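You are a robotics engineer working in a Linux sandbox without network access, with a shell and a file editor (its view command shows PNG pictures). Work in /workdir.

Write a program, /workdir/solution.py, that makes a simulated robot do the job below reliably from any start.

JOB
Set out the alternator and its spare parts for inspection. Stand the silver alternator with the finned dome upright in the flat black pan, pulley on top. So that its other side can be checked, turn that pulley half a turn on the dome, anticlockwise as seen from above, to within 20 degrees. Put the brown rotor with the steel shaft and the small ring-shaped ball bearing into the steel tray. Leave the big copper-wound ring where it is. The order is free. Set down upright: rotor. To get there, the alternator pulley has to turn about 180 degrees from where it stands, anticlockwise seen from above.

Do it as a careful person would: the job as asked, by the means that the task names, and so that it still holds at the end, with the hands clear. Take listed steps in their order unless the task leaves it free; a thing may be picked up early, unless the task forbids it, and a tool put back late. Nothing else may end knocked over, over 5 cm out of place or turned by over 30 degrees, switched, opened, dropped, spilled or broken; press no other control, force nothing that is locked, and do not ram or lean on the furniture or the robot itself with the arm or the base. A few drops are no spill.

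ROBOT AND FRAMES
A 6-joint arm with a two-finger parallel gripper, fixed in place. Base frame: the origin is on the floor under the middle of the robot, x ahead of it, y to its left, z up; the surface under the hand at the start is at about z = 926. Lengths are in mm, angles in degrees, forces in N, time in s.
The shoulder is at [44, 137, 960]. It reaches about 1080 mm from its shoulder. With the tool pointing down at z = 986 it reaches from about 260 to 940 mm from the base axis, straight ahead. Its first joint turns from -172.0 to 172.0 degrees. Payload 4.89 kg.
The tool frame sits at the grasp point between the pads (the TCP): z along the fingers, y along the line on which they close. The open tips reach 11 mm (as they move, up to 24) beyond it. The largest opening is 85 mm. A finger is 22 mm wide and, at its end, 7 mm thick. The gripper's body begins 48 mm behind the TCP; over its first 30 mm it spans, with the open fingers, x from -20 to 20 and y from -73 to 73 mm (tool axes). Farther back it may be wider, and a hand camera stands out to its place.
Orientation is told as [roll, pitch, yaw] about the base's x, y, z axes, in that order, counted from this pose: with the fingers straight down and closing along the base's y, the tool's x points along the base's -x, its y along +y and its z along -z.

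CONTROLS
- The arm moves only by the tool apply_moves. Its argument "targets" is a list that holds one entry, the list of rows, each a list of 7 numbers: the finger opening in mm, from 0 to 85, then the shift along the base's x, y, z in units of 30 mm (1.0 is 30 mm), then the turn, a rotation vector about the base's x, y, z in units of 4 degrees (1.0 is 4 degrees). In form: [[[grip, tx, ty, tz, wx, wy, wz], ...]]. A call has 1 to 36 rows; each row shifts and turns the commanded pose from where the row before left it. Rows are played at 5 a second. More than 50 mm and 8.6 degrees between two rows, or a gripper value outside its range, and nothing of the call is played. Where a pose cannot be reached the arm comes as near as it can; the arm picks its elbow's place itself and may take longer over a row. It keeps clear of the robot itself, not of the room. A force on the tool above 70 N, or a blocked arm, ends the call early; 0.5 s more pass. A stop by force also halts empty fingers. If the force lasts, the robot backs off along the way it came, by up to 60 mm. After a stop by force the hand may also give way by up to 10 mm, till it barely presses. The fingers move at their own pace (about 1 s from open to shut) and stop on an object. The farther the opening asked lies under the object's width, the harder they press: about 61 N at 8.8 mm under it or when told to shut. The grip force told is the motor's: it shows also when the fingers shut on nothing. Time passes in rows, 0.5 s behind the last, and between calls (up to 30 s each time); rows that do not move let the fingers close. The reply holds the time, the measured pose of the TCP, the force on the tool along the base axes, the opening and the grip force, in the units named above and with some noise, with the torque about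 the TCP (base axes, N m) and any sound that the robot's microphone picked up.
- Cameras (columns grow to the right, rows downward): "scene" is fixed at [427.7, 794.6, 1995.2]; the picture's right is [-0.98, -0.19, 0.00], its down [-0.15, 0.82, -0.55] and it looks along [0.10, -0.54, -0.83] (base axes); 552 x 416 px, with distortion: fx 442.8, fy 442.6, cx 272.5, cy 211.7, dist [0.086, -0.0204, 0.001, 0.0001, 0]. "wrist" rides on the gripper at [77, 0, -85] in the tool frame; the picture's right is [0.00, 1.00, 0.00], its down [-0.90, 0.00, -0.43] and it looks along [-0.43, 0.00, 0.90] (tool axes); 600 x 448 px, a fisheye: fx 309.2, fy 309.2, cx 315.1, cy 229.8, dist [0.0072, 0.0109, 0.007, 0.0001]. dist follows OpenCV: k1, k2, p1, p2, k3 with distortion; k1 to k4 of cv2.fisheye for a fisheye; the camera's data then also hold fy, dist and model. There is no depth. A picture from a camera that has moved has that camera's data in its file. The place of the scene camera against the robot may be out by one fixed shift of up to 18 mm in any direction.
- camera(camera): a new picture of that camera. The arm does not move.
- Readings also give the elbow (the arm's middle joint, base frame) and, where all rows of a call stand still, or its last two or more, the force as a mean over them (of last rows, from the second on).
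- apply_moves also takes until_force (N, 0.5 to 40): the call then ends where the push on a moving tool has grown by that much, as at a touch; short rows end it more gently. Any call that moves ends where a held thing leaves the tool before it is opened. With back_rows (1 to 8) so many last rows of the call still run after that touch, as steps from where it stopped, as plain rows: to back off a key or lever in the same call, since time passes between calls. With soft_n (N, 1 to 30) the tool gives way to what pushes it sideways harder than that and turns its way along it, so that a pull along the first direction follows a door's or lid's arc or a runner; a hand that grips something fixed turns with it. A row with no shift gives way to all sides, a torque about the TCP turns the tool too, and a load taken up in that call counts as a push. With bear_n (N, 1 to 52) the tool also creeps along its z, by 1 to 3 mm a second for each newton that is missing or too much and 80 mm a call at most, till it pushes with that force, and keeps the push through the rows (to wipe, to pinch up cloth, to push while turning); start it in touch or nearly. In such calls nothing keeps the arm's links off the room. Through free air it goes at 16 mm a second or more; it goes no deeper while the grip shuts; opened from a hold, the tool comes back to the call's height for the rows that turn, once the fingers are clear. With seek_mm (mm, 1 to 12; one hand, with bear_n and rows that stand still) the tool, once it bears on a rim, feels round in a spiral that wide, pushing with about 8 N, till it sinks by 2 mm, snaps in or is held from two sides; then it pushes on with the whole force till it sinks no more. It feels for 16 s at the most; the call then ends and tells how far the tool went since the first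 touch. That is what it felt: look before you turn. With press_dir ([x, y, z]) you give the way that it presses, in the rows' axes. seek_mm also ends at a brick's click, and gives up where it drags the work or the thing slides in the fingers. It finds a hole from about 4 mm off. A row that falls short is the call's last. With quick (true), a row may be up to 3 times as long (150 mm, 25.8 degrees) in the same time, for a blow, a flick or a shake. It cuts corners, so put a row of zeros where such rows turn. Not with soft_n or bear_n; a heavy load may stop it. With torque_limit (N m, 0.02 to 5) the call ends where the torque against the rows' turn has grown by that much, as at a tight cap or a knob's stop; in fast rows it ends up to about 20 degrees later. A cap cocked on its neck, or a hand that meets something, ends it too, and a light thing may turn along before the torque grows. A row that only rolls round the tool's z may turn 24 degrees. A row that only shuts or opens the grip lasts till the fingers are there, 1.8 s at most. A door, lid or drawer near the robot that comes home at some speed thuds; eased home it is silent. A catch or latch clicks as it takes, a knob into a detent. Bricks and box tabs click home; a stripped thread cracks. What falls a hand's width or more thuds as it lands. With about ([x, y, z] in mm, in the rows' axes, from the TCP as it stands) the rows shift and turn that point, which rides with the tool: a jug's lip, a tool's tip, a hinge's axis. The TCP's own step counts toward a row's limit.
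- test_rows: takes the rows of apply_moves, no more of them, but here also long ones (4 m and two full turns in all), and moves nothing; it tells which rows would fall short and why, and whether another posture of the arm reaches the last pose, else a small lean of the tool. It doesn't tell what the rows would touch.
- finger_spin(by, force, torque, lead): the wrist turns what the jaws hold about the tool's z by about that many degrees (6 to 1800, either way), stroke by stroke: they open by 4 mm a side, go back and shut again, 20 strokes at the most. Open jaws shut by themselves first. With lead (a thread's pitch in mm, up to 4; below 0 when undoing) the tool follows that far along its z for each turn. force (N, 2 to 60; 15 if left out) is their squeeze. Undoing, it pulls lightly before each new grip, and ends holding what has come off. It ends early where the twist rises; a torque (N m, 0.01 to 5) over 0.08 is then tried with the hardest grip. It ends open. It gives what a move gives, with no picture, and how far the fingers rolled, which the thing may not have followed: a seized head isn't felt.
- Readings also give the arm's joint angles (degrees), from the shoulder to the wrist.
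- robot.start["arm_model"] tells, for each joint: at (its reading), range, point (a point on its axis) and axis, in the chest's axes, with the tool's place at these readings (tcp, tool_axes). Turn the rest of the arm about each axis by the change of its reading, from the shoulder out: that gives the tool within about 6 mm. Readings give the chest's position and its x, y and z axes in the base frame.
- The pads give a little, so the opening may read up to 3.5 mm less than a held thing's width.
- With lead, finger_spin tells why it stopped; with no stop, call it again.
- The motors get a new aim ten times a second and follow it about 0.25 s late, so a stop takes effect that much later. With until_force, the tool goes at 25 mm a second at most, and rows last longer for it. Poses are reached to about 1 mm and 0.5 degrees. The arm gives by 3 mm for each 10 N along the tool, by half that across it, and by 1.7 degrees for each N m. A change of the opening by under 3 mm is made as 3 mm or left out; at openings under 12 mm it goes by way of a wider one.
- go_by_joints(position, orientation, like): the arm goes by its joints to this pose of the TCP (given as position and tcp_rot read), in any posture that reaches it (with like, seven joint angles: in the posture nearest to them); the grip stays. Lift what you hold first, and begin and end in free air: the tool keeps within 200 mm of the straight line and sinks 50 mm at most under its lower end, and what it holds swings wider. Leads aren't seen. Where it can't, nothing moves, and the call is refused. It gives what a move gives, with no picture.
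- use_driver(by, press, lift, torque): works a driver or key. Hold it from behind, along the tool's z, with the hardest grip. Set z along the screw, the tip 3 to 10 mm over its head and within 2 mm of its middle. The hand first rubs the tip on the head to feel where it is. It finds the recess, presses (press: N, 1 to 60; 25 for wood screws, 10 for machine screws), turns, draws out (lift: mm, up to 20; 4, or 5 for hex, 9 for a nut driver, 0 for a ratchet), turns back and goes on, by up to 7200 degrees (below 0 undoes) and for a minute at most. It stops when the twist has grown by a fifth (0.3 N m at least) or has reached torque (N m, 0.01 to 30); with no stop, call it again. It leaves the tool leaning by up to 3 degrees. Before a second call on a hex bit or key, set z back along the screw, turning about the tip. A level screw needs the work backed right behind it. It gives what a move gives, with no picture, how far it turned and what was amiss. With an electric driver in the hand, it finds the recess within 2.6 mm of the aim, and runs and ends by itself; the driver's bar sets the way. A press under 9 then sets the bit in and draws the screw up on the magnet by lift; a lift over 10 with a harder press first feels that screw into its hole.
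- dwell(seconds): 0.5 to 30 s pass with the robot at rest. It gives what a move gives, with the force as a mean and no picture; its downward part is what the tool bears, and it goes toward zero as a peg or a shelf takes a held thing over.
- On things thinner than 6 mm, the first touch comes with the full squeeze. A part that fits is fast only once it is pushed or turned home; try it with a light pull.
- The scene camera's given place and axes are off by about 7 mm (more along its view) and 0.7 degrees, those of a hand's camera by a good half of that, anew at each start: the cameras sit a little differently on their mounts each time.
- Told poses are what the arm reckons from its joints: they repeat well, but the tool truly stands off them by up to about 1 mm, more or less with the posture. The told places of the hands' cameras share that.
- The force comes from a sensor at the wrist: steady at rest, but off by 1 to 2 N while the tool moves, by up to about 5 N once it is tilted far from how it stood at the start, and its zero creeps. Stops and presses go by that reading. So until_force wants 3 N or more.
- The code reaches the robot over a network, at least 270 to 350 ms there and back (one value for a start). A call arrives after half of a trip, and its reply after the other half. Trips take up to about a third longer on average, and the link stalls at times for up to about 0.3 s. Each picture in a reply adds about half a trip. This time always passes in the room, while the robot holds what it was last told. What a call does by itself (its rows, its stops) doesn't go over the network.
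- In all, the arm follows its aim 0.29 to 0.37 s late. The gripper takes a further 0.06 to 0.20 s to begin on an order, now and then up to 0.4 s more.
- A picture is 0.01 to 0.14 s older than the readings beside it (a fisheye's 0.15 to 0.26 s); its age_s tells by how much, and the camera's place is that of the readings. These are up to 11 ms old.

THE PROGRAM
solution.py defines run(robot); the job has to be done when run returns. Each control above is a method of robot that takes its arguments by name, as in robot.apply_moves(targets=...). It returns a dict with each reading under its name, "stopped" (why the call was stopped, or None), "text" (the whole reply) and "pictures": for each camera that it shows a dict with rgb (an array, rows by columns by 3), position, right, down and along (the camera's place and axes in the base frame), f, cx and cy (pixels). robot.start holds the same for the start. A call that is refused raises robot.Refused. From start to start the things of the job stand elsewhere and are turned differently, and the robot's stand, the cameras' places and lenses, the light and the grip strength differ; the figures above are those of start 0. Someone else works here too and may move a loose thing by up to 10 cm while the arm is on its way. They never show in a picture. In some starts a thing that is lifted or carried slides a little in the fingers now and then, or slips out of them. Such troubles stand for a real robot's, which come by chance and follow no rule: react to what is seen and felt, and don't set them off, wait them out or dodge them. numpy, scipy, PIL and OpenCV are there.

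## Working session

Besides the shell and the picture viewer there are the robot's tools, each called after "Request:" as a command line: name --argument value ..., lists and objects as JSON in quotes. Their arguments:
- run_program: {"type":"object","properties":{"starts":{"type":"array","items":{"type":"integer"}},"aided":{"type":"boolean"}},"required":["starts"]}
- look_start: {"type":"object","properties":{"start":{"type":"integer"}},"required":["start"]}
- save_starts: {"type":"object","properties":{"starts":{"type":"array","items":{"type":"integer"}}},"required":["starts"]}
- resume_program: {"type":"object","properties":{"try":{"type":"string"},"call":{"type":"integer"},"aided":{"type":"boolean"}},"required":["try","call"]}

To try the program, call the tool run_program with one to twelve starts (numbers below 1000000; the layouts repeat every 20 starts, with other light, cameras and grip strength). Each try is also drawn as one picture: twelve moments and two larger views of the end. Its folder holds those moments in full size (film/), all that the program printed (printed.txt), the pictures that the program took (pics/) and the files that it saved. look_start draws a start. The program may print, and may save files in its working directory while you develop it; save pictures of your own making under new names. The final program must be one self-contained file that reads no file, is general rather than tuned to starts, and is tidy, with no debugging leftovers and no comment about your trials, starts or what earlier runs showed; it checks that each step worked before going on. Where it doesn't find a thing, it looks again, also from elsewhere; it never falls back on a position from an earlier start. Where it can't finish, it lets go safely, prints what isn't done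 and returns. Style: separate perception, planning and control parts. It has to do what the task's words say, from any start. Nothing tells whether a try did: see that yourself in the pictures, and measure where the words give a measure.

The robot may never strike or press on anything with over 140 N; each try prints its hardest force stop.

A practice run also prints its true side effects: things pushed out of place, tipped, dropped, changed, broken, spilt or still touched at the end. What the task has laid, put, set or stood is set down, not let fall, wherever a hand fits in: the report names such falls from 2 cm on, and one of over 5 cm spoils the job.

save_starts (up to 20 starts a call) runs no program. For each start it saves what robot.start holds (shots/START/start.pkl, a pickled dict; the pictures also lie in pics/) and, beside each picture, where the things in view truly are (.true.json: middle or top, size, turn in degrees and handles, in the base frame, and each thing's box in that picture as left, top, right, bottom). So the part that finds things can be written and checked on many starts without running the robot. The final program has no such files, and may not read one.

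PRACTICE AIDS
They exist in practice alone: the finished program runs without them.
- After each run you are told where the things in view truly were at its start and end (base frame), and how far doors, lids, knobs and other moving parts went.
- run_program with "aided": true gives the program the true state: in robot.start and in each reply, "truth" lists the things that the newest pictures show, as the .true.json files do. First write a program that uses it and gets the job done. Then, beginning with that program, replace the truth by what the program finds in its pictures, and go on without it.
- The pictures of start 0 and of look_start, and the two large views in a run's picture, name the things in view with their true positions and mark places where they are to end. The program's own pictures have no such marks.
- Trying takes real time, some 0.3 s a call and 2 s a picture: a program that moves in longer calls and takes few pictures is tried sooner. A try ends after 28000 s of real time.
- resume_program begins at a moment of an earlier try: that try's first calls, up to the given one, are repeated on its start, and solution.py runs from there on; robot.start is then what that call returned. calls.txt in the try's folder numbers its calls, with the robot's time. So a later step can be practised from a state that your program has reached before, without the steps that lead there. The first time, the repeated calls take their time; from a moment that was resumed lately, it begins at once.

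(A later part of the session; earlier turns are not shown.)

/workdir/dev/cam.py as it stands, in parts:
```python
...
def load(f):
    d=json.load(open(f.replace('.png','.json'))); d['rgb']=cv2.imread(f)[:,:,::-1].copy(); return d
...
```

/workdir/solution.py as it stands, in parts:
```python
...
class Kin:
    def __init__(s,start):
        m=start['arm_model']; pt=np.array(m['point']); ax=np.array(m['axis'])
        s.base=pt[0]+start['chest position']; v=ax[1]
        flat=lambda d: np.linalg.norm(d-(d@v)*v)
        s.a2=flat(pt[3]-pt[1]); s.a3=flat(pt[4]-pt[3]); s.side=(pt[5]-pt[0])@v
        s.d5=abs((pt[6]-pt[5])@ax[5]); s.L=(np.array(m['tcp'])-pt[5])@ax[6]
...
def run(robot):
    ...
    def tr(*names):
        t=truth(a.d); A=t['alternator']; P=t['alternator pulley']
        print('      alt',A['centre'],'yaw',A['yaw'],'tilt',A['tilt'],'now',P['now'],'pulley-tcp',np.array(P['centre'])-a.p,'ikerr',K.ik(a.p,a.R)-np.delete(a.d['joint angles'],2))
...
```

```bash
cd /workdir
cat > dev/p0_common.py <<'E'
"""Sets out an alternator and its spare parts for inspection.

The bearing and the rotor go into the steel tray, the same side up as they lie. The alternator
is stood in the black pan and its pulley is turned half a turn anticlockwise on the dome.
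Lengths are in mm, angles in degrees and forces in N, all in the robot's base frame.
"""
from collections import namedtuple
from dataclasses import dataclass, field

import cv2
import numpy as np
from scipy import ndimage, optimize
from scipy.spatial.transform import Rotation, Slerp

# ======================================================================================
# Geometry and the model of the bench
# ======================================================================================

UP = np.array([0.0, 0.0, 1.0])
NOMINAL_BENCH = 926.0       # as specified; the true height is found by touch
FULL_OPENING = 85.0
PAD_HALF_WIDTH = 11.0
FLOOR_THICKNESS = 4.0       # of the pan and the tray
WALL_THICKNESS = 6.0
PULLEY_TOP = 158.0
ROTOR_RADIUS = 44.5

Pose = namedtuple("Pose", "position axes")
Place = namedtuple("Place", "xy yaw")
# An upright prism on a rectangle (half sides) that is grown by a radius.
Prism = namedtuple("Prism", "half radius height")

SHAPES = {
    "alternator": [Prism((0, 0), 67, 128), Prism((78, 0), 14, 122), Prism((0, 0), 30, PULLEY_TOP)],
    "rotor": [Prism((28, ROTOR_RADIUS), 0, 2 * ROTOR_RADIUS), Prism((75, 10), 0, 54)],
    "bearing": [Prism((0, 0), 24, 13)],
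    "stator": [Prism((0, 0), 65, 62)],
    "pan": [Prism((200, 140), 0, 30)],
    "tray": [Prism((120, 80), 0, 40)],
}
CLUTTER = Prism((0, 0), 6, 33)
CONTAINERS = ("pan", "tray")
DESTINATION = {"bearing": "tray", "rotor": "tray", "alternator": "pan"}


def wrap(angle, period=360.0):
    return (angle + period / 2) % period - period / 2


def direction(angle):
    angle = np.radians(angle)
    return np.stack([np.cos(angle), np.sin(angle)], -1)


def bearing_of(xy):
    return np.degrees(np.arctan2(xy[..., 1], xy[..., 0]))


def turned(xy, angle):
    xy = np.asarray(xy, float)
    return xy[..., :1] * direction(angle) + xy[..., 1:] * direction(angle + 90)


def at_height(xy, z):
    xy = np.asarray(xy, float)
    return np.stack(np.broadcast_arrays(xy[..., 0], xy[..., 1], z), -1)


def length(vectors):
    return np.linalg.norm(vectors, axis=-1)


def combinations(*ranges):
    return [grid.ravel() for grid in np.meshgrid(*ranges, indexing="ij")]


def outline_distance(prism, place, xy):
    """Signed distance in plan from the outline of a prism."""
    over = np.abs(turned(xy - place.xy, -place.yaw)) - prism.half
    return length(np.maximum(over, 0)) + np.minimum(over.max(-1), 0) - prism.radius


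def room_inside(name, place, container, container_place):
    """Gap in plan between a thing and the container's nearest wall; negative if it juts out."""
    offset = np.abs(turned(place.xy - container_place.xy, -container_place.yaw))
    along = np.abs(direction(place.yaw - container_place.yaw))
    extent = np.max([p.half[0] * along + p.half[1] * along[..., ::-1] + p.radius
                     for p in SHAPES[name]], 0)
    return (np.array(SHAPES[container][0].half) - WALL_THICKNESS - offset - extent).min(-1)


@dataclass
class Bench:
    """What is known of the bench: its height, the named things and other small objects."""
    height: float = NOMINAL_BENCH
    places: dict = field(default_factory=dict)
    clutter: np.ndarray = field(default_factory=lambda: np.zeros((0, 2)))

    def ground(self, xy):
        """Height of the surface that a part rests on at this spot."""
        for name in CONTAINERS:
            if name in self.places and outline_distance(SHAPES[name][0], self.places[name], xy) < 0:
                return self.height + FLOOR_THICKNESS
        return self.height

    def foot(self, name):
        return self.height if name in CONTAINERS else self.ground(self.places[name].xy)

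    def is_home(self, name):
        container = DESTINATION[name]
        return room_inside(name, self.places[name], container, self.places[container]) > -4


class Setback(Exception):
    """A step did not work out; it may be tried again."""


E
cat > dev/p2_planning.py <<'E'
# ======================================================================================
# Planning
# ======================================================================================

CAMERA_IN_TOOL = np.array([77.0, 0.0, -85.0])
CLEAR_SIGHT = np.array([-0.17, 0.0, 0.985])     # line of sight that is well clear of the fingers
STANDOFF = 70.0                                 # length of the straight approach to a grasp
CARRY_GAP = 16.0                                # between a carried thing and what it passes over

# width: between the pads; opening: on the way in and out; touch: force that ends a set-down
Grip = namedtuple("Grip", "width opening weight touch speed")
GRIPS = {
    "bearing": Grip(47, 66, 0, 4, 180),
    "rotor": Grip(50, 80, 16, 8, 150),
    "alternator": Grip(60, 85, 45, 20, 110),
}
# heading: of the camera's side of the hand; lean: of the fingers toward that heading
Grasp = namedtuple("Grasp", "xy heading lean")


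def tool_axes(heading, lean):
    """Tool axes, as columns, for fingers that close along a level line."""
    heading, lean = np.broadcast_arrays(heading, np.radians(lean))
    ahead = at_height(direction(heading), 0.0)
    cos, sin = np.cos(lean)[..., None], np.sin(lean)[..., None]
    x, z = cos * ahead + sin * UP, sin * ahead - cos * UP
    return np.stack([x, np.cross(z, x), z], -1)


def tip_reach(opening):
    """How far the fingertips stand beyond the TCP: they swing forward as they close."""
    return np.sqrt(57.15 ** 2 - (opening / 2 - 4.9) ** 2) - 32.2


def backed_off(pose, distance):
    return Pose(pose.position - distance * pose.axes[..., 2], pose.axes)


def raised(pose, distance):
    return Pose(pose.position + distance * UP, pose.axes)


def hand_spheres(opening):
    """Spheres (x, y, z, radius in the tool frame) that cover the gripper and its camera."""
    tip, pad = tip_reach(opening), opening / 2
    finger = [(x, pad + 4, tip - back, 4) for x in (-8, 0, 8) for back in (3, 10)]
    finger += [(x, pad + 6, tip - back, 7) for x in (-5, 5) for back in (19, 30)]
    finger += [(x, pad + out, tip - 49, 10) for x in (-8, 8) for out in (6, 22)]
    finger += [(x, y, z, 12) for x in (-9, 9) for y, z in ((pad + 19, -58), (pad / 2 + 32, -76))]
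    body = [(x, y, -62, 14) for x in (-7, 7) for y in (-26, 0, 26)]
    body += [(0, 0, z, 40) for z in (-105, -130, -160, -190)]
    body += [(84, 0, -98, 32), (52, 0, -112, 20)]
    return np.array(finger + [(x, -y, z, r) for x, y, z, r in finger] + body, float)


class Kinematics:
    """Closed-form model of the arm with its elbow up; works on arrays of poses."""

    def __init__(self, start):
        model = start["arm_model"]
        point, axis = np.array(model["point"]), np.array(model["axis"])
        self.base = point[0] + start["chest position"]
        self.upper_arm = length(np.cross(point[3] - point[1], axis[1]))
        self.forearm = length(np.cross(point[4] - point[3], axis[1]))
        self.offset = (point[5] - point[0]) @ axis[1]
        self.wrist = abs((point[6] - point[5]) @ axis[5])
        self.hand = (np.array(model["tcp"]) - point[5]) @ axis[6]
        limits = np.delete(np.array(model["range"]), 2, 0)
        self.low = limits[:, 0] + (4, 4, 9, 4, 4, 2)
        self.high = limits[:, 1] - (4, 4, 12, 4, 4, 2)
        self.low[4], self.high[4] = 25, 155     # clear of the wrist's singularity

    def joints(self, pose):
        x, y, z = np.moveaxis(pose.axes, -1, 0)
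        centre = pose.position - self.hand * z - self.base
        aside = np.arcsin(self.offset / np.maximum(length(centre[..., :2]), self.offset))
        pan = bearing_of(centre) - np.degrees(aside)
        out, side = at_height(direction(pan), 0.0), at_height(direction(pan + 90), 0.0)
        link = np.cross(z, side)
        link /= length(link)[..., None]
        wrist = centre - self.wrist * link
        far, high = (wrist * out).sum(-1), wrist[..., 2]
        a, b = self.upper_arm, self.forearm
        elbow = np.arccos(np.clip((far ** 2 + high ** 2 - a * a - b * b) / (2 * a * b), -1, 1))
        shoulder = np.arctan2(far, high) - np.arctan2(b * np.sin(elbow), a + b * np.cos(elbow))
        pitch = shoulder + elbow + np.arctan2(link[..., 2], (link * out).sum(-1))
        swing = np.arccos((z * side).sum(-1))
        roll = np.arctan2((y * link).sum(-1), -(x * link).sum(-1))
        return np.degrees(np.stack([np.radians(pan), shoulder, elbow, pitch, swing, roll], -1))

    def allows(self, joints):
        return ((joints >= self.low) & (joints <= self.high)).all(-1)

    def reaches(self, pose):
        return self.allows(self.joints(pose))

    def forward(self, joints):
        """The tool's pose, and the links as (one end, other end, radius)."""
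        pan = joints[..., 0]
        shoulder, elbow, pitch, swing, roll = np.moveaxis(np.radians(joints[..., 1:, None]), -2, 0)
        out, side = at_height(direction(pan), 0.0), at_height(direction(pan + 90), 0.0)
        bend = self.base + self.upper_arm * (np.sin(shoulder) * out + np.cos(shoulder) * UP)
        slope = shoulder + elbow
        wrist = bend + self.forearm * (np.sin(slope) * out + np.cos(slope) * UP)
        link = np.cos(pitch - slope) * out + np.sin(pitch - slope) * UP
        z = np.sin(swing) * np.cross(side, link) + np.cos(swing) * side
        x = -np.cos(roll) * link - np.sin(roll) * np.cross(z, link)
        knuckle = wrist + self.offset * side
        centre = knuckle + self.wrist * link
        links = [((self.base + 2 * bend) / 3 + self.offset * side, bend + self.offset * side, 50),
                 (bend + self.offset * side, bend, 58), (bend, wrist, 40), (wrist, knuckle, 40),
                 (knuckle, centre, 42), (centre - 20 * z, centre + 60 * z, 42)]
        return Pose(centre + self.hand * z, np.stack([x, np.cross(z, x), z], -1)), links


class Planner:
    """Chooses views, grasps and paths that are within reach and clear of the things."""

    def __init__(self, kinematics, bench):
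        self.kinematics = kinematics
        self.bench = bench

    def obstacles(self, ignore):
        """(prism, place, height of its top, hollow) for everything but the ignored thing."""
        bench = self.bench
        found = [(prism, place, bench.foot(name) + prism.height, name in CONTAINERS)
                 for name, place in bench.places.items() if name != ignore
                 for prism in SHAPES[name]]
        return found + [(CLUTTER, Place(xy, 0.0), bench.height + CLUTTER.height, False)
                        for xy in bench.clutter]

    def clearance(self, joints, opening, ignore=None, enough=40.0):
        """Least gap between the robot and the things for each row of joint angles."""
        pose, links = self.kinematics.forward(joints)
        hand = hand_spheres(opening)
        share = np.linspace(0, 1, 7)[:, None]
        centres = [pose.position[:, None] + hand[:, :3] @ np.swapaxes(pose.axes, 1, 2)]
        centres += [a[:, None] + share * (b - a)[:, None] for a, b, _ in links]
        centres = np.concatenate(centres, 1)
        radii = np.concatenate([hand[:, 3]] + [np.full(len(share), r) for _, _, r in links])
        radii = np.broadcast_to(radii, centres.shape[:2])
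        lowest = centres[..., 2] - radii
        gaps = np.minimum(np.where(radii > 9, lowest - self.bench.height, enough), enough)
        for prism, place, top, hollow in self.obstacles(ignore):
            near = lowest < top + enough
            points = centres[near]
            flat = outline_distance(prism, place, points[:, :2])
            if hollow:
                flat = np.maximum(flat, -flat - WALL_THICKNESS)
            over = np.stack([flat, points[:, 2] - top], -1)
            distance = length(np.maximum(over, 0)) + np.minimum(over.max(-1), 0)
            gaps[near] = np.minimum(gaps[near], distance - radii[near])
        return gaps.min(1)

    def transit(self, joints, goal, opening):
        """Tool poses along a move by the joints, with the shoulder drawn up as far as needed."""
        end = self.kinematics.joints(goal)
        share = np.linspace(0, 1, 61)[:, None]
        progress = np.clip(1.3 * share - 0.15, 0, 1)
        arch = np.sin(np.pi / 2 * np.clip(4 * np.minimum(share, 1 - share), 0, 1))
        wanted = min(30.0, self.clearance(np.array([joints, end]), opening).min() - 2)
        options = []
        for lift in (0, 6, 12, 20, 30):
            path = joints + (progress if lift else share) * (end - joints)
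            path = path - lift * arch * np.array([0, 1, 0, 1, 0, 0])
            options.append((min(self.clearance(path, opening).min(), wanted), -lift, path))
            if options[-1][0] >= wanted:
                break
        gap, _, path = max(options, key=lambda option: option[:2])
        if gap < min(wanted, 3):
            raise Setback("no clear way for the arm")
        return self.kinematics.forward(path)[0]

    def view(self, joints, target, distance, avoid=()):
        """A pose with the hand camera above the target; `avoid` lists headings already used."""
        heading, lean, slant, scale = combinations(
            np.arange(-180, 180, 10), np.arange(-40, 61, 10), np.arange(0, 51, 5), (1, 0.85, 1.2))
        inward = direction(bearing_of(self.kinematics.base - target))
        sight = -at_height(np.sin(np.radians(slant))[:, None] * inward, np.cos(np.radians(slant)))
        axes = tool_axes(heading, lean)
        position = target - (distance * scale)[:, None] * sight - axes @ CAMERA_IN_TOOL
        angles = self.kinematics.joints(Pose(position, axes))
        askew = np.degrees(np.arccos(np.clip(((axes @ CLEAR_SIGHT) * sight).sum(-1), -1, 1)))
        cost = slant + askew ** 2 / 12 + 50 * abs(scale - 1) + 0.03 * length(angles - joints)
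        for used in avoid:
            cost += 0.5 * np.maximum(70 - abs(wrap(heading - used)), 0)
        usable = np.flatnonzero(self.kinematics.allows(angles) & (angles[:, 2] > 20) & (askew < 25))
        usable = usable[np.argsort(cost[usable])][:300]
        if len(usable):
            usable = usable[self.clearance(angles[usable], FULL_OPENING) > 30]
        if not len(usable):
            raise Setback("no place to look from")
        return Pose(position[usable[0]], axes[usable[0]])

E
cat > dev/p3_control.py <<'E'
# ======================================================================================
# Control
# ======================================================================================

ROWS_PER_SECOND = 5
MAX_ROWS = 36
SHIFT_UNIT = 30.0
TURN_UNIT = 4.0
FINGERS_DOWN = np.diag([-1.0, 1.0, -1.0])


class Arm:
    """Plays tool paths as rows and keeps track of the commanded and the measured pose."""

    def __init__(self, robot):
        self.robot = robot
        self.opening = FULL_OPENING
        self._read(robot.start)
        self.aim = self.pose

    def _read(self, reply):
        turn = Rotation.from_euler("xyz", reply["tcp_rot"], degrees=True)
        self.pose = Pose(np.array(reply["position"], float), turn.as_matrix() @ FINGERS_DOWN)
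        self.joints = np.delete(np.array(reply["joint angles"], float), 2)
        self.force = np.array(reply.get("mean force", reply["contact_force"]), float)
        self.width = reply["width"]
        self.stopped = reply["stopped"]

    def _play(self, steps, **limits):
        rows = [[float(self.opening)] + [float(value) for value in step] for step in steps]
        self._read(self.robot.apply_moves(targets=[rows], **limits))

    def follow(self, path, speed=230.0, spin=40.0, **limits):
        """Runs through an array of poses with eased ends. Tells whether it got to the last."""
        points = np.vstack([self.aim.position, path.position])
        turns = Rotation.from_matrix(np.concatenate([[self.aim.axes], path.axes]))
        seconds = np.maximum(length(np.diff(points, axis=0)) / speed,
                             np.degrees((turns[1:] * turns[:-1].inv()).magnitude()) / spin)
        clock = np.concatenate([[0], np.cumsum(seconds * ROWS_PER_SECOND + 1e-6)])
        ramp = 1 if "until_force" in limits else 4
        calls = int(np.ceil(clock[-1] / (MAX_ROWS - ramp - 2)))
        span = clock[-1] / calls
        count = int(np.ceil(span)) + ramp - 1
        pace = np.minimum(np.minimum(np.arange(count), np.arange(count)[::-1]) + 1, ramp)
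        for call in range(calls):
            ticks = span * (call + np.concatenate([[0], np.cumsum(pace)]) / pace.sum())
            ticks = np.minimum(ticks, clock[-1])
            way = np.stack([np.interp(ticks, clock, column) for column in points.T], -1)
            facing = Slerp(clock, turns)(ticks)
            spins = (facing[1:] * facing[:-1].inv()).as_rotvec(degrees=True)
            self._play(np.hstack([np.diff(way, axis=0) / SHIFT_UNIT, spins / TURN_UNIT]), **limits)
            self.aim = Pose(way[-1], facing[-1].as_matrix())
            twist = Rotation.from_matrix(self.pose.axes @ self.aim.axes.T).magnitude()
            if self.stopped or length(self.pose.position - way[-1]) > 10 or np.degrees(twist) > 5:
                self.aim = self.pose
                return False
        return True

    def move(self, pose, **options):
        """Goes to a pose in a straight line."""
        return self.follow(Pose(pose.position[None], pose.axes[None]), **options)

    def set_fingers(self, opening):
        self.opening = opening
        self.settle()

    def settle(self):
        """Stands still for a moment, which also gives a mean reading of the force."""
        self._play(np.zeros((3, 6)))


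E
cat > dev/dbg.py <<'E'


# ---- development add-on
import sys, json, pickle, time, traceback
np.set_printoptions(precision=1, suppress=True, linewidth=200)
class Spy:
    def __init__(s, robot):
        s.r = robot; s.start = robot.start; s.Refused = robot.Refused; s.n = 0; s.T = {}; s.k = 0
        s.f = open('log.txt', 'w', buffering=1); s.note(robot.start)
        for c, p in robot.start['pictures'].items(): s.save(c, p)
    def log(s, *a): print(*a, file=s.f)
    def save(s, c, p):
        cv2.imwrite('v%03d_%s.png' % (s.n, c), p['rgb'][:, :, ::-1])
        pickle.dump(dict(pic={k: v for k, v in p.items() if k != 'rgb'}, truth=dict(s.T), last=s.last), open('v%03d_%s.pkl' % (s.n, c), 'wb'))
    def note(s, d):
        if 'position' in d: s.last = {k: d[k] for k in ('position', 'tcp_rot', 'width', 'joint angles')}
        for t in d.get('truth', []):
            n = t['name']
            if n in ('drip pan', 'tray far', 'tray near') and 'top' not in t: continue
            o = s.T.get(n); s.T[n] = t
            key = lambda t: [*t.get('centre', t.get('top')), t.get('yaw', 0), t.get('tilt', 0), t.get('now', 0)]
            if o is None or np.abs(np.subtract(key(o), key(t))).max() > 1.01: s.log('      TRUE', n, key(t))
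    def __getattr__(s, name):
        def call(**kw):
            d = getattr(s.r, name)(**kw); s.n += 1
            if 'position' in d:
                s.log(s.n, name[:5], len(kw.get('targets', [[]])[0]), {k: v for k, v in kw.items() if k != 'targets'} or '', 't', d['clock'], d['position'], d['tcp_rot'], 'F', d.get('mean force', d['contact_force']), 'T', d['wrist_torque'], 'w', d['width'], d['gripper_force'], (d['stopped'] or '')[:110], [l for l in d['text'].split('\n') if l.split(':')[0] not in KNOWN and not l.startswith('stopped')] or '')
            else: s.log(s.n, name, kw if name == 'camera' else d['text'])
            s.note(d)
            for c, p in d.get('pictures', {}).items(): s.save(c, p)
            return d
        return call
KNOWN = ('clock', 'position', 'tcp_rot', 'contact_force', 'mean force', 'wrist_torque', 'width', 'gripper_force', 'joint angles', 'elbow', "joints allow a turn about the tool's z of", 'chest position', 'chest axes')
NAMES = {'alternator': 'alternator', 'rotor': 'alternator rotor', 'bearing': 'ball bearing', 'stator': 'stator winding', 'pan': 'drip pan', 'tray': 'tray far'}
E
cat > dev/survey.py <<'E'
def run(robot):
    robot = Spy(robot); arm = Arm(robot); K = Kinematics(robot.start); B = Bench(); P = Planner(K, B)
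    def upd():
        for n, m in NAMES.items():
            if m in robot.T:
                t = robot.T[m]; B.places[n] = Place(np.array(t.get('centre', t.get('top')))[:2], t['yaw'])
    B.height = robot.T['alternator']['foot_top_z'][0]
    for n, h, d in (('tray', 40, 340), ('bearing', 13, 330), ('bearing', 13, 220), ('rotor', 45, 250), ('alternator', 158, 190), ('pan', 30, 450)):
        upd()
        try:
            v = P.view(arm.joints, at_height(B.places[n].xy, B.height + h), d)
            ok = arm.follow(P.transit(arm.joints, v, 85))
            robot.log('view', n, ok, v.position, K.joints(v), arm.joints)
            robot.camera(camera='wrist')
        except Setback as e: robot.log('SETBACK', n, e)
E
cat dev/p0_common.py dev/p2_planning.py dev/p3_control.py dev/dbg.py dev/survey.py > solution.py
cat > /tmp/a.py <<'E'
import sys,pickle,json,time; sys.path.insert(0,'/workdir')
from solution import *
for s in range(20):
    d=pickle.load(open(f'shots/{s}/start.pkl','rb')); K=Kinematics(d); B=Bench(); P=Planner(K,B)
    T={t['name']:t for t in json.load(open(f'shots/{s}/pics/000_scene.true.json'))['things'][::-1]}
    for n, m in NAMES.items():
        if m in T: t=T[m]; B.places[n] = Place(np.array(t.get('centre', t.get('top')))[:2], t['yaw'])
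    q=np.delete(d['joint angles'],2); out=[]; t0=time.time()
    for n, h, dd in (('tray', 40, 340), ('bearing', 13, 330), ('bearing', 13, 220), ('rotor', 45, 250), ('alternator', 158, 190), ('pan', 30, 450)):
        tg=at_height(B.places[n].xy, B.height + h)
        v=P.view(q,tg,dd); path=P.transit(q,v,85); q=K.joints(v); c=v.position+v.axes@CAMERA_IN_TOOL-tg
        assert length(path.position[-1]-v.position)<1e-6 and abs(path.axes[-1]-v.axes).max()<1e-6
        out.append((round(np.degrees(np.arccos(c[2]/length(c)))),round(q[5])))
    print(s,out,round(time.time()-t0,2))
E
python3 /tmp/a.py
```

```text
0 [(5, 163), (0, 161), (0, 161), (0, 168), (0, 157), (15, 163)] 0.07
1 [(0, -40), (0, -150), (0, -139), (5, -163), (10, -173), (0, -164)] 0.06
2 [(5, -158), (0, -136), (0, -125), (0, -126), (0, -141), (5, -162)] 0.06
3 [(0, -83), (0, 166), (0, 166), (0, 166), (0, 162), (0, 164)] 0.06
4 [(0, -92), (0, -132), (0, -122), (5, -170), (15, -165), (0, -153)] 0.07
5 [(0, -153), (0, -130), (0, -119), (0, -116), (0, -126), (10, -170)] 0.07
6 [(0, -51), (0, -111), (0, -90), (5, -152), (15, -170), (0, -158)] 0.07
7 [(0, -96), (5, -163), (0, -152), (0, -150), (5, -165), (0, -150)] 0.07
8 [(0, -158), (0, -123), (0, -123), (0, -128), (0, -154), (5, -169)] 0.07
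9 [(0, -95), (0, -109), (0, -99), (5, -173), (10, -170), (0, -164)] 0.07
10 [(0, 11), (0, 101), (0, 80), (0, 58), (25, 168), (0, 164)] 0.07
11 [(0, -58), (0, -150), (0, -139), (0, -134), (0, -149), (0, -138)] 0.07
12 [(0, -24), (0, -74), (0, -55), (0, -123), (25, -172), (0, -167)] 0.07
13 [(0, -115), (0, -113), (0, -102), (0, -117), (0, -169), (0, -152)] 0.06
14 [(0, 25), (20, 171), (20, 171), (0, 171), (15, 165), (0, 166)] 0.07
15 [(0, -73), (10, -164), (5, -164), (0, -166), (15, -165), (0, -149)] 0.07
16 [(0, -77), (5, -167), (0, -166), (0, -162), (15, -167), (0, -158)] 0.06
17 [(0, -83), (0, 169), (0, 169), (15, 166), (5, 169), (0, 169)] 0.06
18 [(0, -39), (15, -169), (10, -169), (0, -159), (15, -172), (0, -159)] 0.07
19 [(0, -82), (15, -167), (15, -166), (0, -157), (15, -166), (0, -154)] 0.07
```

Request:
run_program --starts '[100,101,102,103,104,105,106,107,110,112,114,117]' --aided true

```text
start 100: the program ran to its end; ended at 25 s after 12 calls; force stops 0; side effects: none; picture: runs/005_start100/film.png
truly, at the start (base frame, mm): alternator middle [390.0, 358.0, 990.0], turned -170.0 degrees; drip pan top [912.0, 382.0, 930.0], turned 76.0 degrees; alternator pulley middle [390.0, 358.0, 1069.0], turned to -0.0 degrees (shut 0.0, open 360.0); alternator rotor middle [394.0, 86.0, 970.0], turned 142.0 degrees; tray far top [982.0, -117.0, 930.0], turned -13.0 degrees; ball bearing middle [717.0, -178.0, 933.0], turned -8.0 degrees
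truly, at the end (base frame, mm): alternator middle [390.0, 358.0, 990.0], turned -170.0 degrees; drip pan top [912.0, 382.0, 930.0], turned 76.0 degrees; alternator pulley middle [390.0, 358.0, 1069.0], turned to -0.0 degrees (shut 0.0, open 360.0); alternator rotor middle [394.0, 86.0, 970.0], turned 142.0 degrees; tray far top [982.0, -117.0, 930.0], turned -13.0 degrees; drip pan middle [912.0, 382.0, 941.0], turned 76.0 degrees
truly, parts that move: alternator pulley turns from 0 (shut) to 360 (open) degrees: -0 at the start, -0 to -0 on the way, -0 at the end

start 101: the program ran to its end; ended at 21 s after 12 calls; force stops 0; side effects: none; picture: runs/005_start101/film.png
truly, at the start (base frame, mm): alternator middle [461.0, -856.0, 992.0], turned 166.0 degrees; drip pan top [228.0, -535.0, 932.0], turned -140.0 degrees; alternator pulley middle [461.0, -856.0, 1071.0], turned to -0.0 degrees (shut 0.0, open 360.0); alternator rotor middle [704.0, -670.0, 972.0], turned 43.0 degrees; tray far top [557.0, -211.0, 932.0], turned -52.0 degrees; ball bearing middle [843.0, -347.0, 934.0], turned -176.0 degrees; steel parts tray middle [557.0, -211.0, 948.0], turned -52.0 degrees; drip pan middle [228.0, -535.0, 943.0], turned -140.0 degrees
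truly, at the end (base frame, mm): alternator middle [461.0, -856.0, 992.0], turned 166.0 degrees; drip pan top [228.0, -535.0, 932.0], turned -140.0 degrees; alternator pulley middle [461.0, -856.0, 1071.0], turned to -0.0 degrees (shut 0.0, open 360.0); alternator rotor middle [704.0, -670.0, 972.0], turned 43.0 degrees; tray far top [557.0, -211.0, 932.0], turned -52.0 degrees; ball bearing middle [843.0, -347.0, 934.0], turned -176.0 degrees; drip pan middle [228.0, -535.0, 943.0], turned -140.0 degrees
truly, parts that move: alternator pulley turns from 0 (shut) to 360 (open) degrees: -0 at the start, -0 to -0 on the way, -0 at the end

start 102: the program ran to its end; ended at 24 s after 12 calls; force stops 0; side effects: none; picture: runs/005_start102/film.png
truly, at the start (base frame, mm): alternator middle [417.0, 383.0, 991.0], turned 21.0 degrees; drip pan top [887.0, 227.0, 931.0], turned -177.0 degrees; alternator pulley middle [417.0, 383.0, 1071.0], turned to -0.0 degrees (shut 0.0, open 360.0); alternator rotor middle [497.0, 6.0, 972.0], turned -22.0 degrees; tray far top [914.0, -168.0, 931.0], turned 119.0 degrees; ball bearing middle [602.0, -316.0, 934.0], turned -114.0 degrees
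truly, at the end (base frame, mm): alternator middle [417.0, 383.0, 991.0], turned 21.0 degrees; drip pan top [887.0, 227.0, 931.0], turned -177.0 degrees; alternator pulley middle [417.0, 383.0, 1071.0], turned to -0.0 degrees (shut 0.0, open 360.0); alternator rotor middle [497.0, 6.0, 972.0], turned -22.0 degrees; tray far top [914.0, -168.0, 931.0], turned 119.0 degrees; ball bearing middle [602.0, -316.0, 934.0], turned -114.0 degrees; drip pan middle [887.0, 227.0, 942.0], turned -177.0 degrees
truly, parts that move: alternator pulley turns from 0 (shut) to 360 (open) degrees: -0 at the start, -0 to -0 on the way, -0 at the end

start 103: the program ran to its end; ended at 21 s after 12 calls; force stops 0; side effects: none; picture: runs/005_start103/film.png
truly, at the start (base frame, mm): alternator middle [399.0, -810.0, 992.0], turned 127.0 degrees; drip pan top [39.0, -664.0, 932.0], turned 35.0 degrees; alternator pulley middle [399.0, -810.0, 1072.0], turned to -0.0 degrees (shut 0.0, open 360.0); alternator rotor middle [589.0, -719.0, 973.0], turned -5.0 degrees; tray far top [423.0, -297.0, 932.0], turned -84.0 degrees; ball bearing middle [799.0, -496.0, 935.0], turned -108.0 degrees; steel parts tray middle [423.0, -297.0, 948.0], turned -84.0 degrees; drip pan middle [39.0, -664.0, 943.0], turned 35.0 degrees
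truly, at the end (base frame, mm): alternator middle [399.0, -810.0, 992.0], turned 127.0 degrees; drip pan top [39.0, -664.0, 932.0], turned 35.0 degrees; alternator pulley middle [399.0, -810.0, 1072.0], turned to -0.0 degrees (shut 0.0, open 360.0); alternator rotor middle [589.0, -719.0, 973.0], turned -5.0 degrees; tray far top [423.0, -297.0, 932.0], turned -84.0 degrees; ball bearing middle [799.0, -496.0, 935.0], turned -108.0 degrees; drip pan middle [39.0, -664.0, 943.0], turned 35.0 degrees
truly, parts that move: alternator pulley turns from 0 (shut) to 360 (open) degrees: -0 at the start, -0 to -0 on the way, -0 at the end

start 104: the program ran to its end; ended at 22 s after 12 calls; force stops 0; side effects: none; picture: runs/005_start104/film.png
truly, at the start (base frame, mm): alternator middle [446.0, -912.0, 1003.0], turned -53.0 degrees; drip pan top [115.0, -657.0, 943.0], turned -146.0 degrees; alternator pulley middle [446.0, -912.0, 1082.0], turned to -0.0 degrees (shut 0.0, open 360.0); alternator rotor middle [633.0, -740.0, 983.0], turned 94.0 degrees; tray far top [486.0, -339.0, 943.0], turned 42.0 degrees; ball bearing middle [785.0, -386.0, 945.0], turned 169.0 degrees; drip pan middle [115.0, -657.0, 954.0], turned -146.0 degrees
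truly, at the end (base frame, mm): alternator middle [446.0, -912.0, 1003.0], turned -53.0 degrees; drip pan top [115.0, -657.0, 943.0], turned -146.0 degrees; alternator pulley middle [446.0, -912.0, 1082.0], turned to -0.0 degrees (shut 0.0, open 360.0); alternator rotor middle [633.0, -740.0, 983.0], turned 94.0 degrees; tray far top [486.0, -339.0, 943.0], turned 42.0 degrees; ball bearing middle [785.0, -386.0, 945.0], turned 169.0 degrees; drip pan middle [115.0, -657.0, 954.0], turned -146.0 degrees
truly, parts that move: alternator pulley turns from 0 (shut) to 360 (open) degrees: -0 at the start, -0 to -0 on the way, -0 at the end

start 105: the program ran to its end; ended at 24 s after 12 calls; force stops 0; side effects: none; picture: runs/005_start105/film.png
truly, at the start (base frame, mm): alternator middle [441.0, 318.0, 991.0], turned -171.0 degrees; drip pan top [924.0, 133.0, 931.0], turned 156.0 degrees; alternator pulley middle [441.0, 318.0, 1071.0], turned to -0.0 degrees (shut 0.0, open 360.0); alternator rotor middle [471.0, 72.0, 972.0], turned -25.0 degrees; tray far top [815.0, -379.0, 931.0], turned -23.0 degrees; ball bearing middle [611.0, -391.0, 934.0], turned -86.0 degrees
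truly, at the end (base frame, mm): alternator middle [441.0, 318.0, 991.0], turned -171.0 degrees; drip pan top [924.0, 133.0, 931.0], turned 156.0 degrees; alternator pulley middle [441.0, 318.0, 1071.0], turned to -0.0 degrees (shut 0.0, open 360.0); alternator rotor middle [471.0, 72.0, 972.0], turned -25.0 degrees; tray far top [815.0, -379.0, 931.0], turned -23.0 degrees; ball bearing middle [611.0, -391.0, 934.0], turned -86.0 degrees; drip pan middle [924.0, 133.0, 942.0], turned 156.0 degrees
truly, parts that move: alternator pulley turns from 0 (shut) to 360 (open) degrees: -0 at the start, -0 to -0 on the way, -0 at the end

start 106: the program ran to its end; ended at 23 s after 12 calls; force stops 0; side effects: none; picture: runs/005_start106/film.png
truly, at the start (base frame, mm): alternator middle [510.0, -862.0, 988.0], turned -22.0 degrees; drip pan top [355.0, -461.0, 928.0], turned 44.0 degrees; alternator pulley middle [510.0, -862.0, 1067.0], turned to -0.0 degrees (shut 0.0, open 360.0); alternator rotor middle [800.0, -548.0, 968.0], turned 60.0 degrees; tray far top [582.0, -150.0, 928.0], turned 76.0 degrees; ball bearing middle [855.0, -113.0, 931.0], turned -30.0 degrees; drip pan middle [355.0, -461.0, 939.0], turned 44.0 degrees
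truly, at the end (base frame, mm): alternator middle [510.0, -862.0, 988.0], turned -22.0 degrees; drip pan top [355.0, -461.0, 928.0], turned 44.0 degrees; alternator pulley middle [510.0, -862.0, 1067.0], turned to -0.0 degrees (shut 0.0, open 360.0); alternator rotor middle [800.0, -548.0, 968.0], turned 60.0 degrees; tray far top [582.0, -150.0, 928.0], turned 76.0 degrees; ball bearing middle [855.0, -113.0, 931.0], turned -30.0 degrees; drip pan middle [355.0, -461.0, 939.0], turned 44.0 degrees
truly, parts that move: alternator pulley turns from 0 (shut) to 360 (open) degrees: -0 at the start, -0 to -0 on the way, -0 at the end

start 107: the program ran to its end; ended at 24 s after 12 calls; force stops 0; side effects: none; picture: runs/005_start107/film.png
truly, at the start (base frame, mm): alternator middle [665.0, -675.0, 990.0], turned -96.0 degrees; drip pan top [361.0, -352.0, 930.0], turned -118.0 degrees; alternator pulley middle [665.0, -675.0, 1069.0], turned to -0.0 degrees (shut 0.0, open 360.0); alternator rotor middle [873.0, -372.0, 970.0], turned -152.0 degrees; tray far top [760.0, 79.0, 930.0], turned -131.0 degrees; ball bearing middle [940.0, 217.0, 932.0], turned -29.0 degrees
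truly, at the end (base frame, mm): alternator middle [665.0, -675.0, 990.0], turned -96.0 degrees; drip pan top [361.0, -352.0, 930.0], turned -118.0 degrees; alternator pulley middle [665.0, -675.0, 1069.0], turned to -0.0 degrees (shut 0.0, open 360.0); alternator rotor middle [873.0, -372.0, 970.0], turned -152.0 degrees; tray far top [760.0, 79.0, 930.0], turned -131.0 degrees; ball bearing middle [940.0, 217.0, 932.0], turned -29.0 degrees; drip pan middle [361.0, -352.0, 941.0], turned -118.0 degrees
truly, parts that move: alternator pulley turns from 0 (shut) to 360 (open) degrees: -0 at the start, -0 to -0 on the way, -0 at the end

start 110: the program ran to its end; ended at 29 s after 13 calls; force stops 0; side effects: none; picture: runs/005_start110/film.png
truly, at the start (base frame, mm): alternator middle [931.0, -578.0, 987.0], turned 31.0 degrees; drip pan top [572.0, -473.0, 927.0], turned -178.0 degrees; alternator pulley middle [931.0, -578.0, 1067.0], turned to -0.0 degrees (shut 0.0, open 360.0); alternator rotor middle [621.0, -207.0, 968.0], turned -98.0 degrees; tray far top [540.0, 86.0, 927.0], turned -92.0 degrees; ball bearing middle [865.0, 102.0, 930.0], turned -95.0 degrees
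truly, at the end (base frame, mm): alternator middle [931.0, -578.0, 987.0], turned 31.0 degrees; drip pan top [572.0, -473.0, 927.0], turned -178.0 degrees; alternator pulley middle [931.0, -578.0, 1067.0], turned to -0.0 degrees (shut 0.0, open 360.0); alternator rotor middle [621.0, -207.0, 968.0], turned -98.0 degrees; tray far top [540.0, 86.0, 927.0], turned -92.0 degrees; ball bearing middle [865.0, 102.0, 930.0], turned -95.0 degrees; drip pan middle [572.0, -473.0, 938.0], turned -178.0 degrees
truly, parts that move: alternator pulley turns from 0 (shut) to 360 (open) degrees: -0 at the start, -0 to -0 on the way, -0 at the end

start 112: the program ran to its end; ended at 21 s after 12 calls; force stops 0; side effects: none; picture: runs/005_start112/film.png
truly, at the start (base frame, mm): alternator middle [684.0, -838.0, 990.0], turned 142.0 degrees; drip pan top [381.0, -464.0, 930.0], turned -130.0 degrees; alternator pulley middle [684.0, -838.0, 1069.0], turned to -0.0 degrees (shut 0.0, open 360.0); alternator rotor middle [715.0, -534.0, 971.0], turned -90.0 degrees; tray far top [569.0, -128.0, 930.0], turned 70.0 degrees; ball bearing middle [738.0, -272.0, 933.0], turned 154.0 degrees; steel parts tray middle [569.0, -128.0, 946.0], turned 70.0 degrees
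truly, at the end (base frame, mm): alternator middle [684.0, -838.0, 990.0], turned 142.0 degrees; drip pan top [381.0, -464.0, 930.0], turned -130.0 degrees; alternator pulley middle [684.0, -838.0, 1069.0], turned to -0.0 degrees (shut 0.0, open 360.0); alternator rotor middle [715.0, -534.0, 971.0], turned -90.0 degrees; tray far top [569.0, -128.0, 930.0], turned 70.0 degrees; ball bearing middle [738.0, -272.0, 933.0], turned 154.0 degrees; drip pan middle [381.0, -464.0, 941.0], turned -130.0 degrees
truly, parts that move: alternator pulley turns from 0 (shut) to 360 (open) degrees: -0 at the start, -0 to -0 on the way, -0 at the end

start 114: the program ran to its end; ended at 27 s after 13 calls; force stops 0; side effects: none; picture: runs/005_start114/film.png
truly, at the start (base frame, mm): alternator middle [612.0, -799.0, 986.0], turned -88.0 degrees; drip pan top [425.0, -386.0, 926.0], turned -137.0 degrees; alternator pulley middle [612.0, -799.0, 1065.0], turned to -0.0 degrees (shut 0.0, open 360.0); alternator rotor middle [705.0, -511.0, 967.0], turned 122.0 degrees; tray far top [679.0, -94.0, 926.0], turned 105.0 degrees; ball bearing middle [1063.0, -386.0, 929.0], turned -121.0 degrees; steel parts tray middle [679.0, -94.0, 942.0], turned 105.0 degrees
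truly, at the end (base frame, mm): alternator middle [612.0, -799.0, 986.0], turned -88.0 degrees; drip pan top [425.0, -386.0, 926.0], turned -137.0 degrees; alternator pulley middle [612.0, -799.0, 1065.0], turned to -0.0 degrees (shut 0.0, open 360.0); alternator rotor middle [705.0, -511.0, 967.0], turned 122.0 degrees; tray far top [679.0, -94.0, 926.0], turned 105.0 degrees; ball bearing middle [1063.0, -386.0, 929.0], turned -121.0 degrees; drip pan middle [425.0, -386.0, 937.0], turned -137.0 degrees
truly, parts that move: alternator pulley turns from 0 (shut) to 360 (open) degrees: -0 at the start, -0 to -0 on the way, -0 at the end

start 117: the program ran to its end; ended at 31 s after 13 calls; force stops 0; side effects: none; picture: runs/005_start117/film.png
truly, at the start (base frame, mm): alternator middle [345.0, -871.0, 985.0], turned 36.0 degrees; drip pan top [97.0, -631.0, 925.0], turned -143.0 degrees; alternator pulley middle [345.0, -871.0, 1064.0], turned to -0.0 degrees (shut 0.0, open 360.0); alternator rotor middle [774.0, -717.0, 966.0], turned 43.0 degrees; tray far top [549.0, -280.0, 925.0], turned 126.0 degrees; ball bearing middle [887.0, -328.0, 928.0], turned -146.0 degrees; drip pan middle [97.0, -631.0, 936.0], turned -143.0 degrees
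truly, at the end (base frame, mm): alternator middle [345.0, -871.0, 985.0], turned 36.0 degrees; drip pan top [97.0, -631.0, 925.0], turned -143.0 degrees; alternator pulley middle [345.0, -871.0, 1064.0], turned to -0.0 degrees (shut 0.0, open 360.0); alternator rotor middle [774.0, -717.0, 966.0], turned 43.0 degrees; tray far top [549.0, -280.0, 925.0], turned 126.0 degrees; ball bearing middle [887.0, -328.0, 928.0], turned -146.0 degrees; drip pan middle [97.0, -631.0, 936.0], turned -143.0 degrees
truly, parts that move: alternator pulley turns from 0 (shut) to 360 (open) degrees: -0 at the start, -0 to -0 on the way, -0 at the end
```

Request:
save_starts --starts '[20,21,22,23,24,25,26,27,28,29,30,31,32,33,34,35,36,37,38,39]'

```text
shots/20: start.pkl, pics/000_scene.true.json, pics/000_wrist.true.json
shots/21: start.pkl, pics/000_scene.true.json, pics/000_wrist.true.json
shots/22: start.pkl, pics/000_scene.true.json, pics/000_wrist.true.json
shots/23: start.pkl, pics/000_scene.true.json, pics/000_wrist.true.json
shots/24: start.pkl, pics/000_scene.true.json, pics/000_wrist.true.json
shots/25: start.pkl, pics/000_scene.true.json, pics/000_wrist.true.json
shots/26: start.pkl, pics/000_scene.true.json, pics/000_wrist.true.json
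shots/27: start.pkl, pics/000_scene.true.json, pics/000_wrist.true.json
shots/28: start.pkl, pics/000_scene.true.json, pics/000_wrist.true.json
shots/29: start.pkl, pics/000_scene.true.json, pics/000_wrist.true.json
shots/30: start.pkl, pics/000_scene.true.json, pics/000_wrist.true.json
shots/31: start.pkl, pics/000_scene.true.json, pics/000_wrist.true.json
shots/32: start.pkl, pics/000_scene.true.json, pics/000_wrist.true.json
shots/33: start.pkl, pics/000_scene.true.json, pics/000_wrist.true.json
shots/34: start.pkl, pics/000_scene.true.json, pics/000_wrist.true.json
shots/35: start.pkl, pics/000_scene.true.json, pics/000_wrist.true.json
shots/36: start.pkl, pics/000_scene.true.json, pics/000_wrist.true.json
shots/37: start.pkl, pics/000_scene.true.json, pics/000_wrist.true.json
shots/38: start.pkl, pics/000_scene.true.json, pics/000_wrist.true.json
shots/39: start.pkl, pics/000_scene.true.json, pics/000_wrist.true.json
```

Request:
save_starts --starts '[40,41,42,43,44,45,46,47,48,49,50,51,52,53,54,55,56,57,58,59]'

```text
shots/40: start.pkl, pics/000_scene.true.json, pics/000_wrist.true.json
shots/41: start.pkl, pics/000_scene.true.json, pics/000_wrist.true.json
shots/42: start.pkl, pics/000_scene.true.json, pics/000_wrist.true.json
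shots/43: start.pkl, pics/000_scene.true.json, pics/000_wrist.true.json
shots/44: start.pkl, pics/000_scene.true.json, pics/000_wrist.true.json
shots/45: start.pkl, pics/000_scene.true.json, pics/000_wrist.true.json
shots/46: start.pkl, pics/000_scene.true.json, pics/000_wrist.true.json
shots/47: start.pkl, pics/000_scene.true.json, pics/000_wrist.true.json
shots/48: start.pkl, pics/000_scene.true.json, pics/000_wrist.true.json
shots/49: start.pkl, pics/000_scene.true.json, pics/000_wrist.true.json
shots/50: start.pkl, pics/000_scene.true.json, pics/000_wrist.true.json
shots/51: start.pkl, pics/000_scene.true.json, pics/000_wrist.true.json
shots/52: start.pkl, pics/000_scene.true.json, pics/000_wrist.true.json
shots/53: start.pkl, pics/000_scene.true.json, pics/000_wrist.true.json
shots/54: start.pkl, pics/000_scene.true.json, pics/000_wrist.true.json
shots/55: start.pkl, pics/000_scene.true.json, pics/000_wrist.true.json
shots/56: start.pkl, pics/000_scene.true.json, pics/000_wrist.true.json
shots/57: start.pkl, pics/000_scene.true.json, pics/000_wrist.true.json
shots/58: start.pkl, pics/000_scene.true.json, pics/000_wrist.true.json
shots/59: start.pkl, pics/000_scene.true.json, pics/000_wrist.true.json
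```

```bash
cd /workdir; grep -h "SETBACK\|False" runs/005*/log.txt; python3 - <<'E'
import cv2,glob,numpy as np
rows=[]
for d in sorted(glob.glob('runs/005*')):
    fs=sorted(glob.glob(d+'/v*wrist.png'))[1:]
    ims=[cv2.imread(f) for f in fs]
    rows.append(np.hstack([cv2.resize(ims[0][0:340,145:485],(200,200),interpolation=cv2.INTER_AREA),ims[2][50:250,215:415],cv2.resize(ims[3][20:280,185:445],(200,200),interpolation=cv2.INTER_AREA),cv2.resize(ims[4][0:280,175:455],(200,200),interpolation=cv2.INTER_AREA)]))
cv2.imwrite('/tmp/a.png',np.hstack([np.vstack(rows[:6]),np.vstack(rows[6:])]))
E
```

```text
(no output)
```

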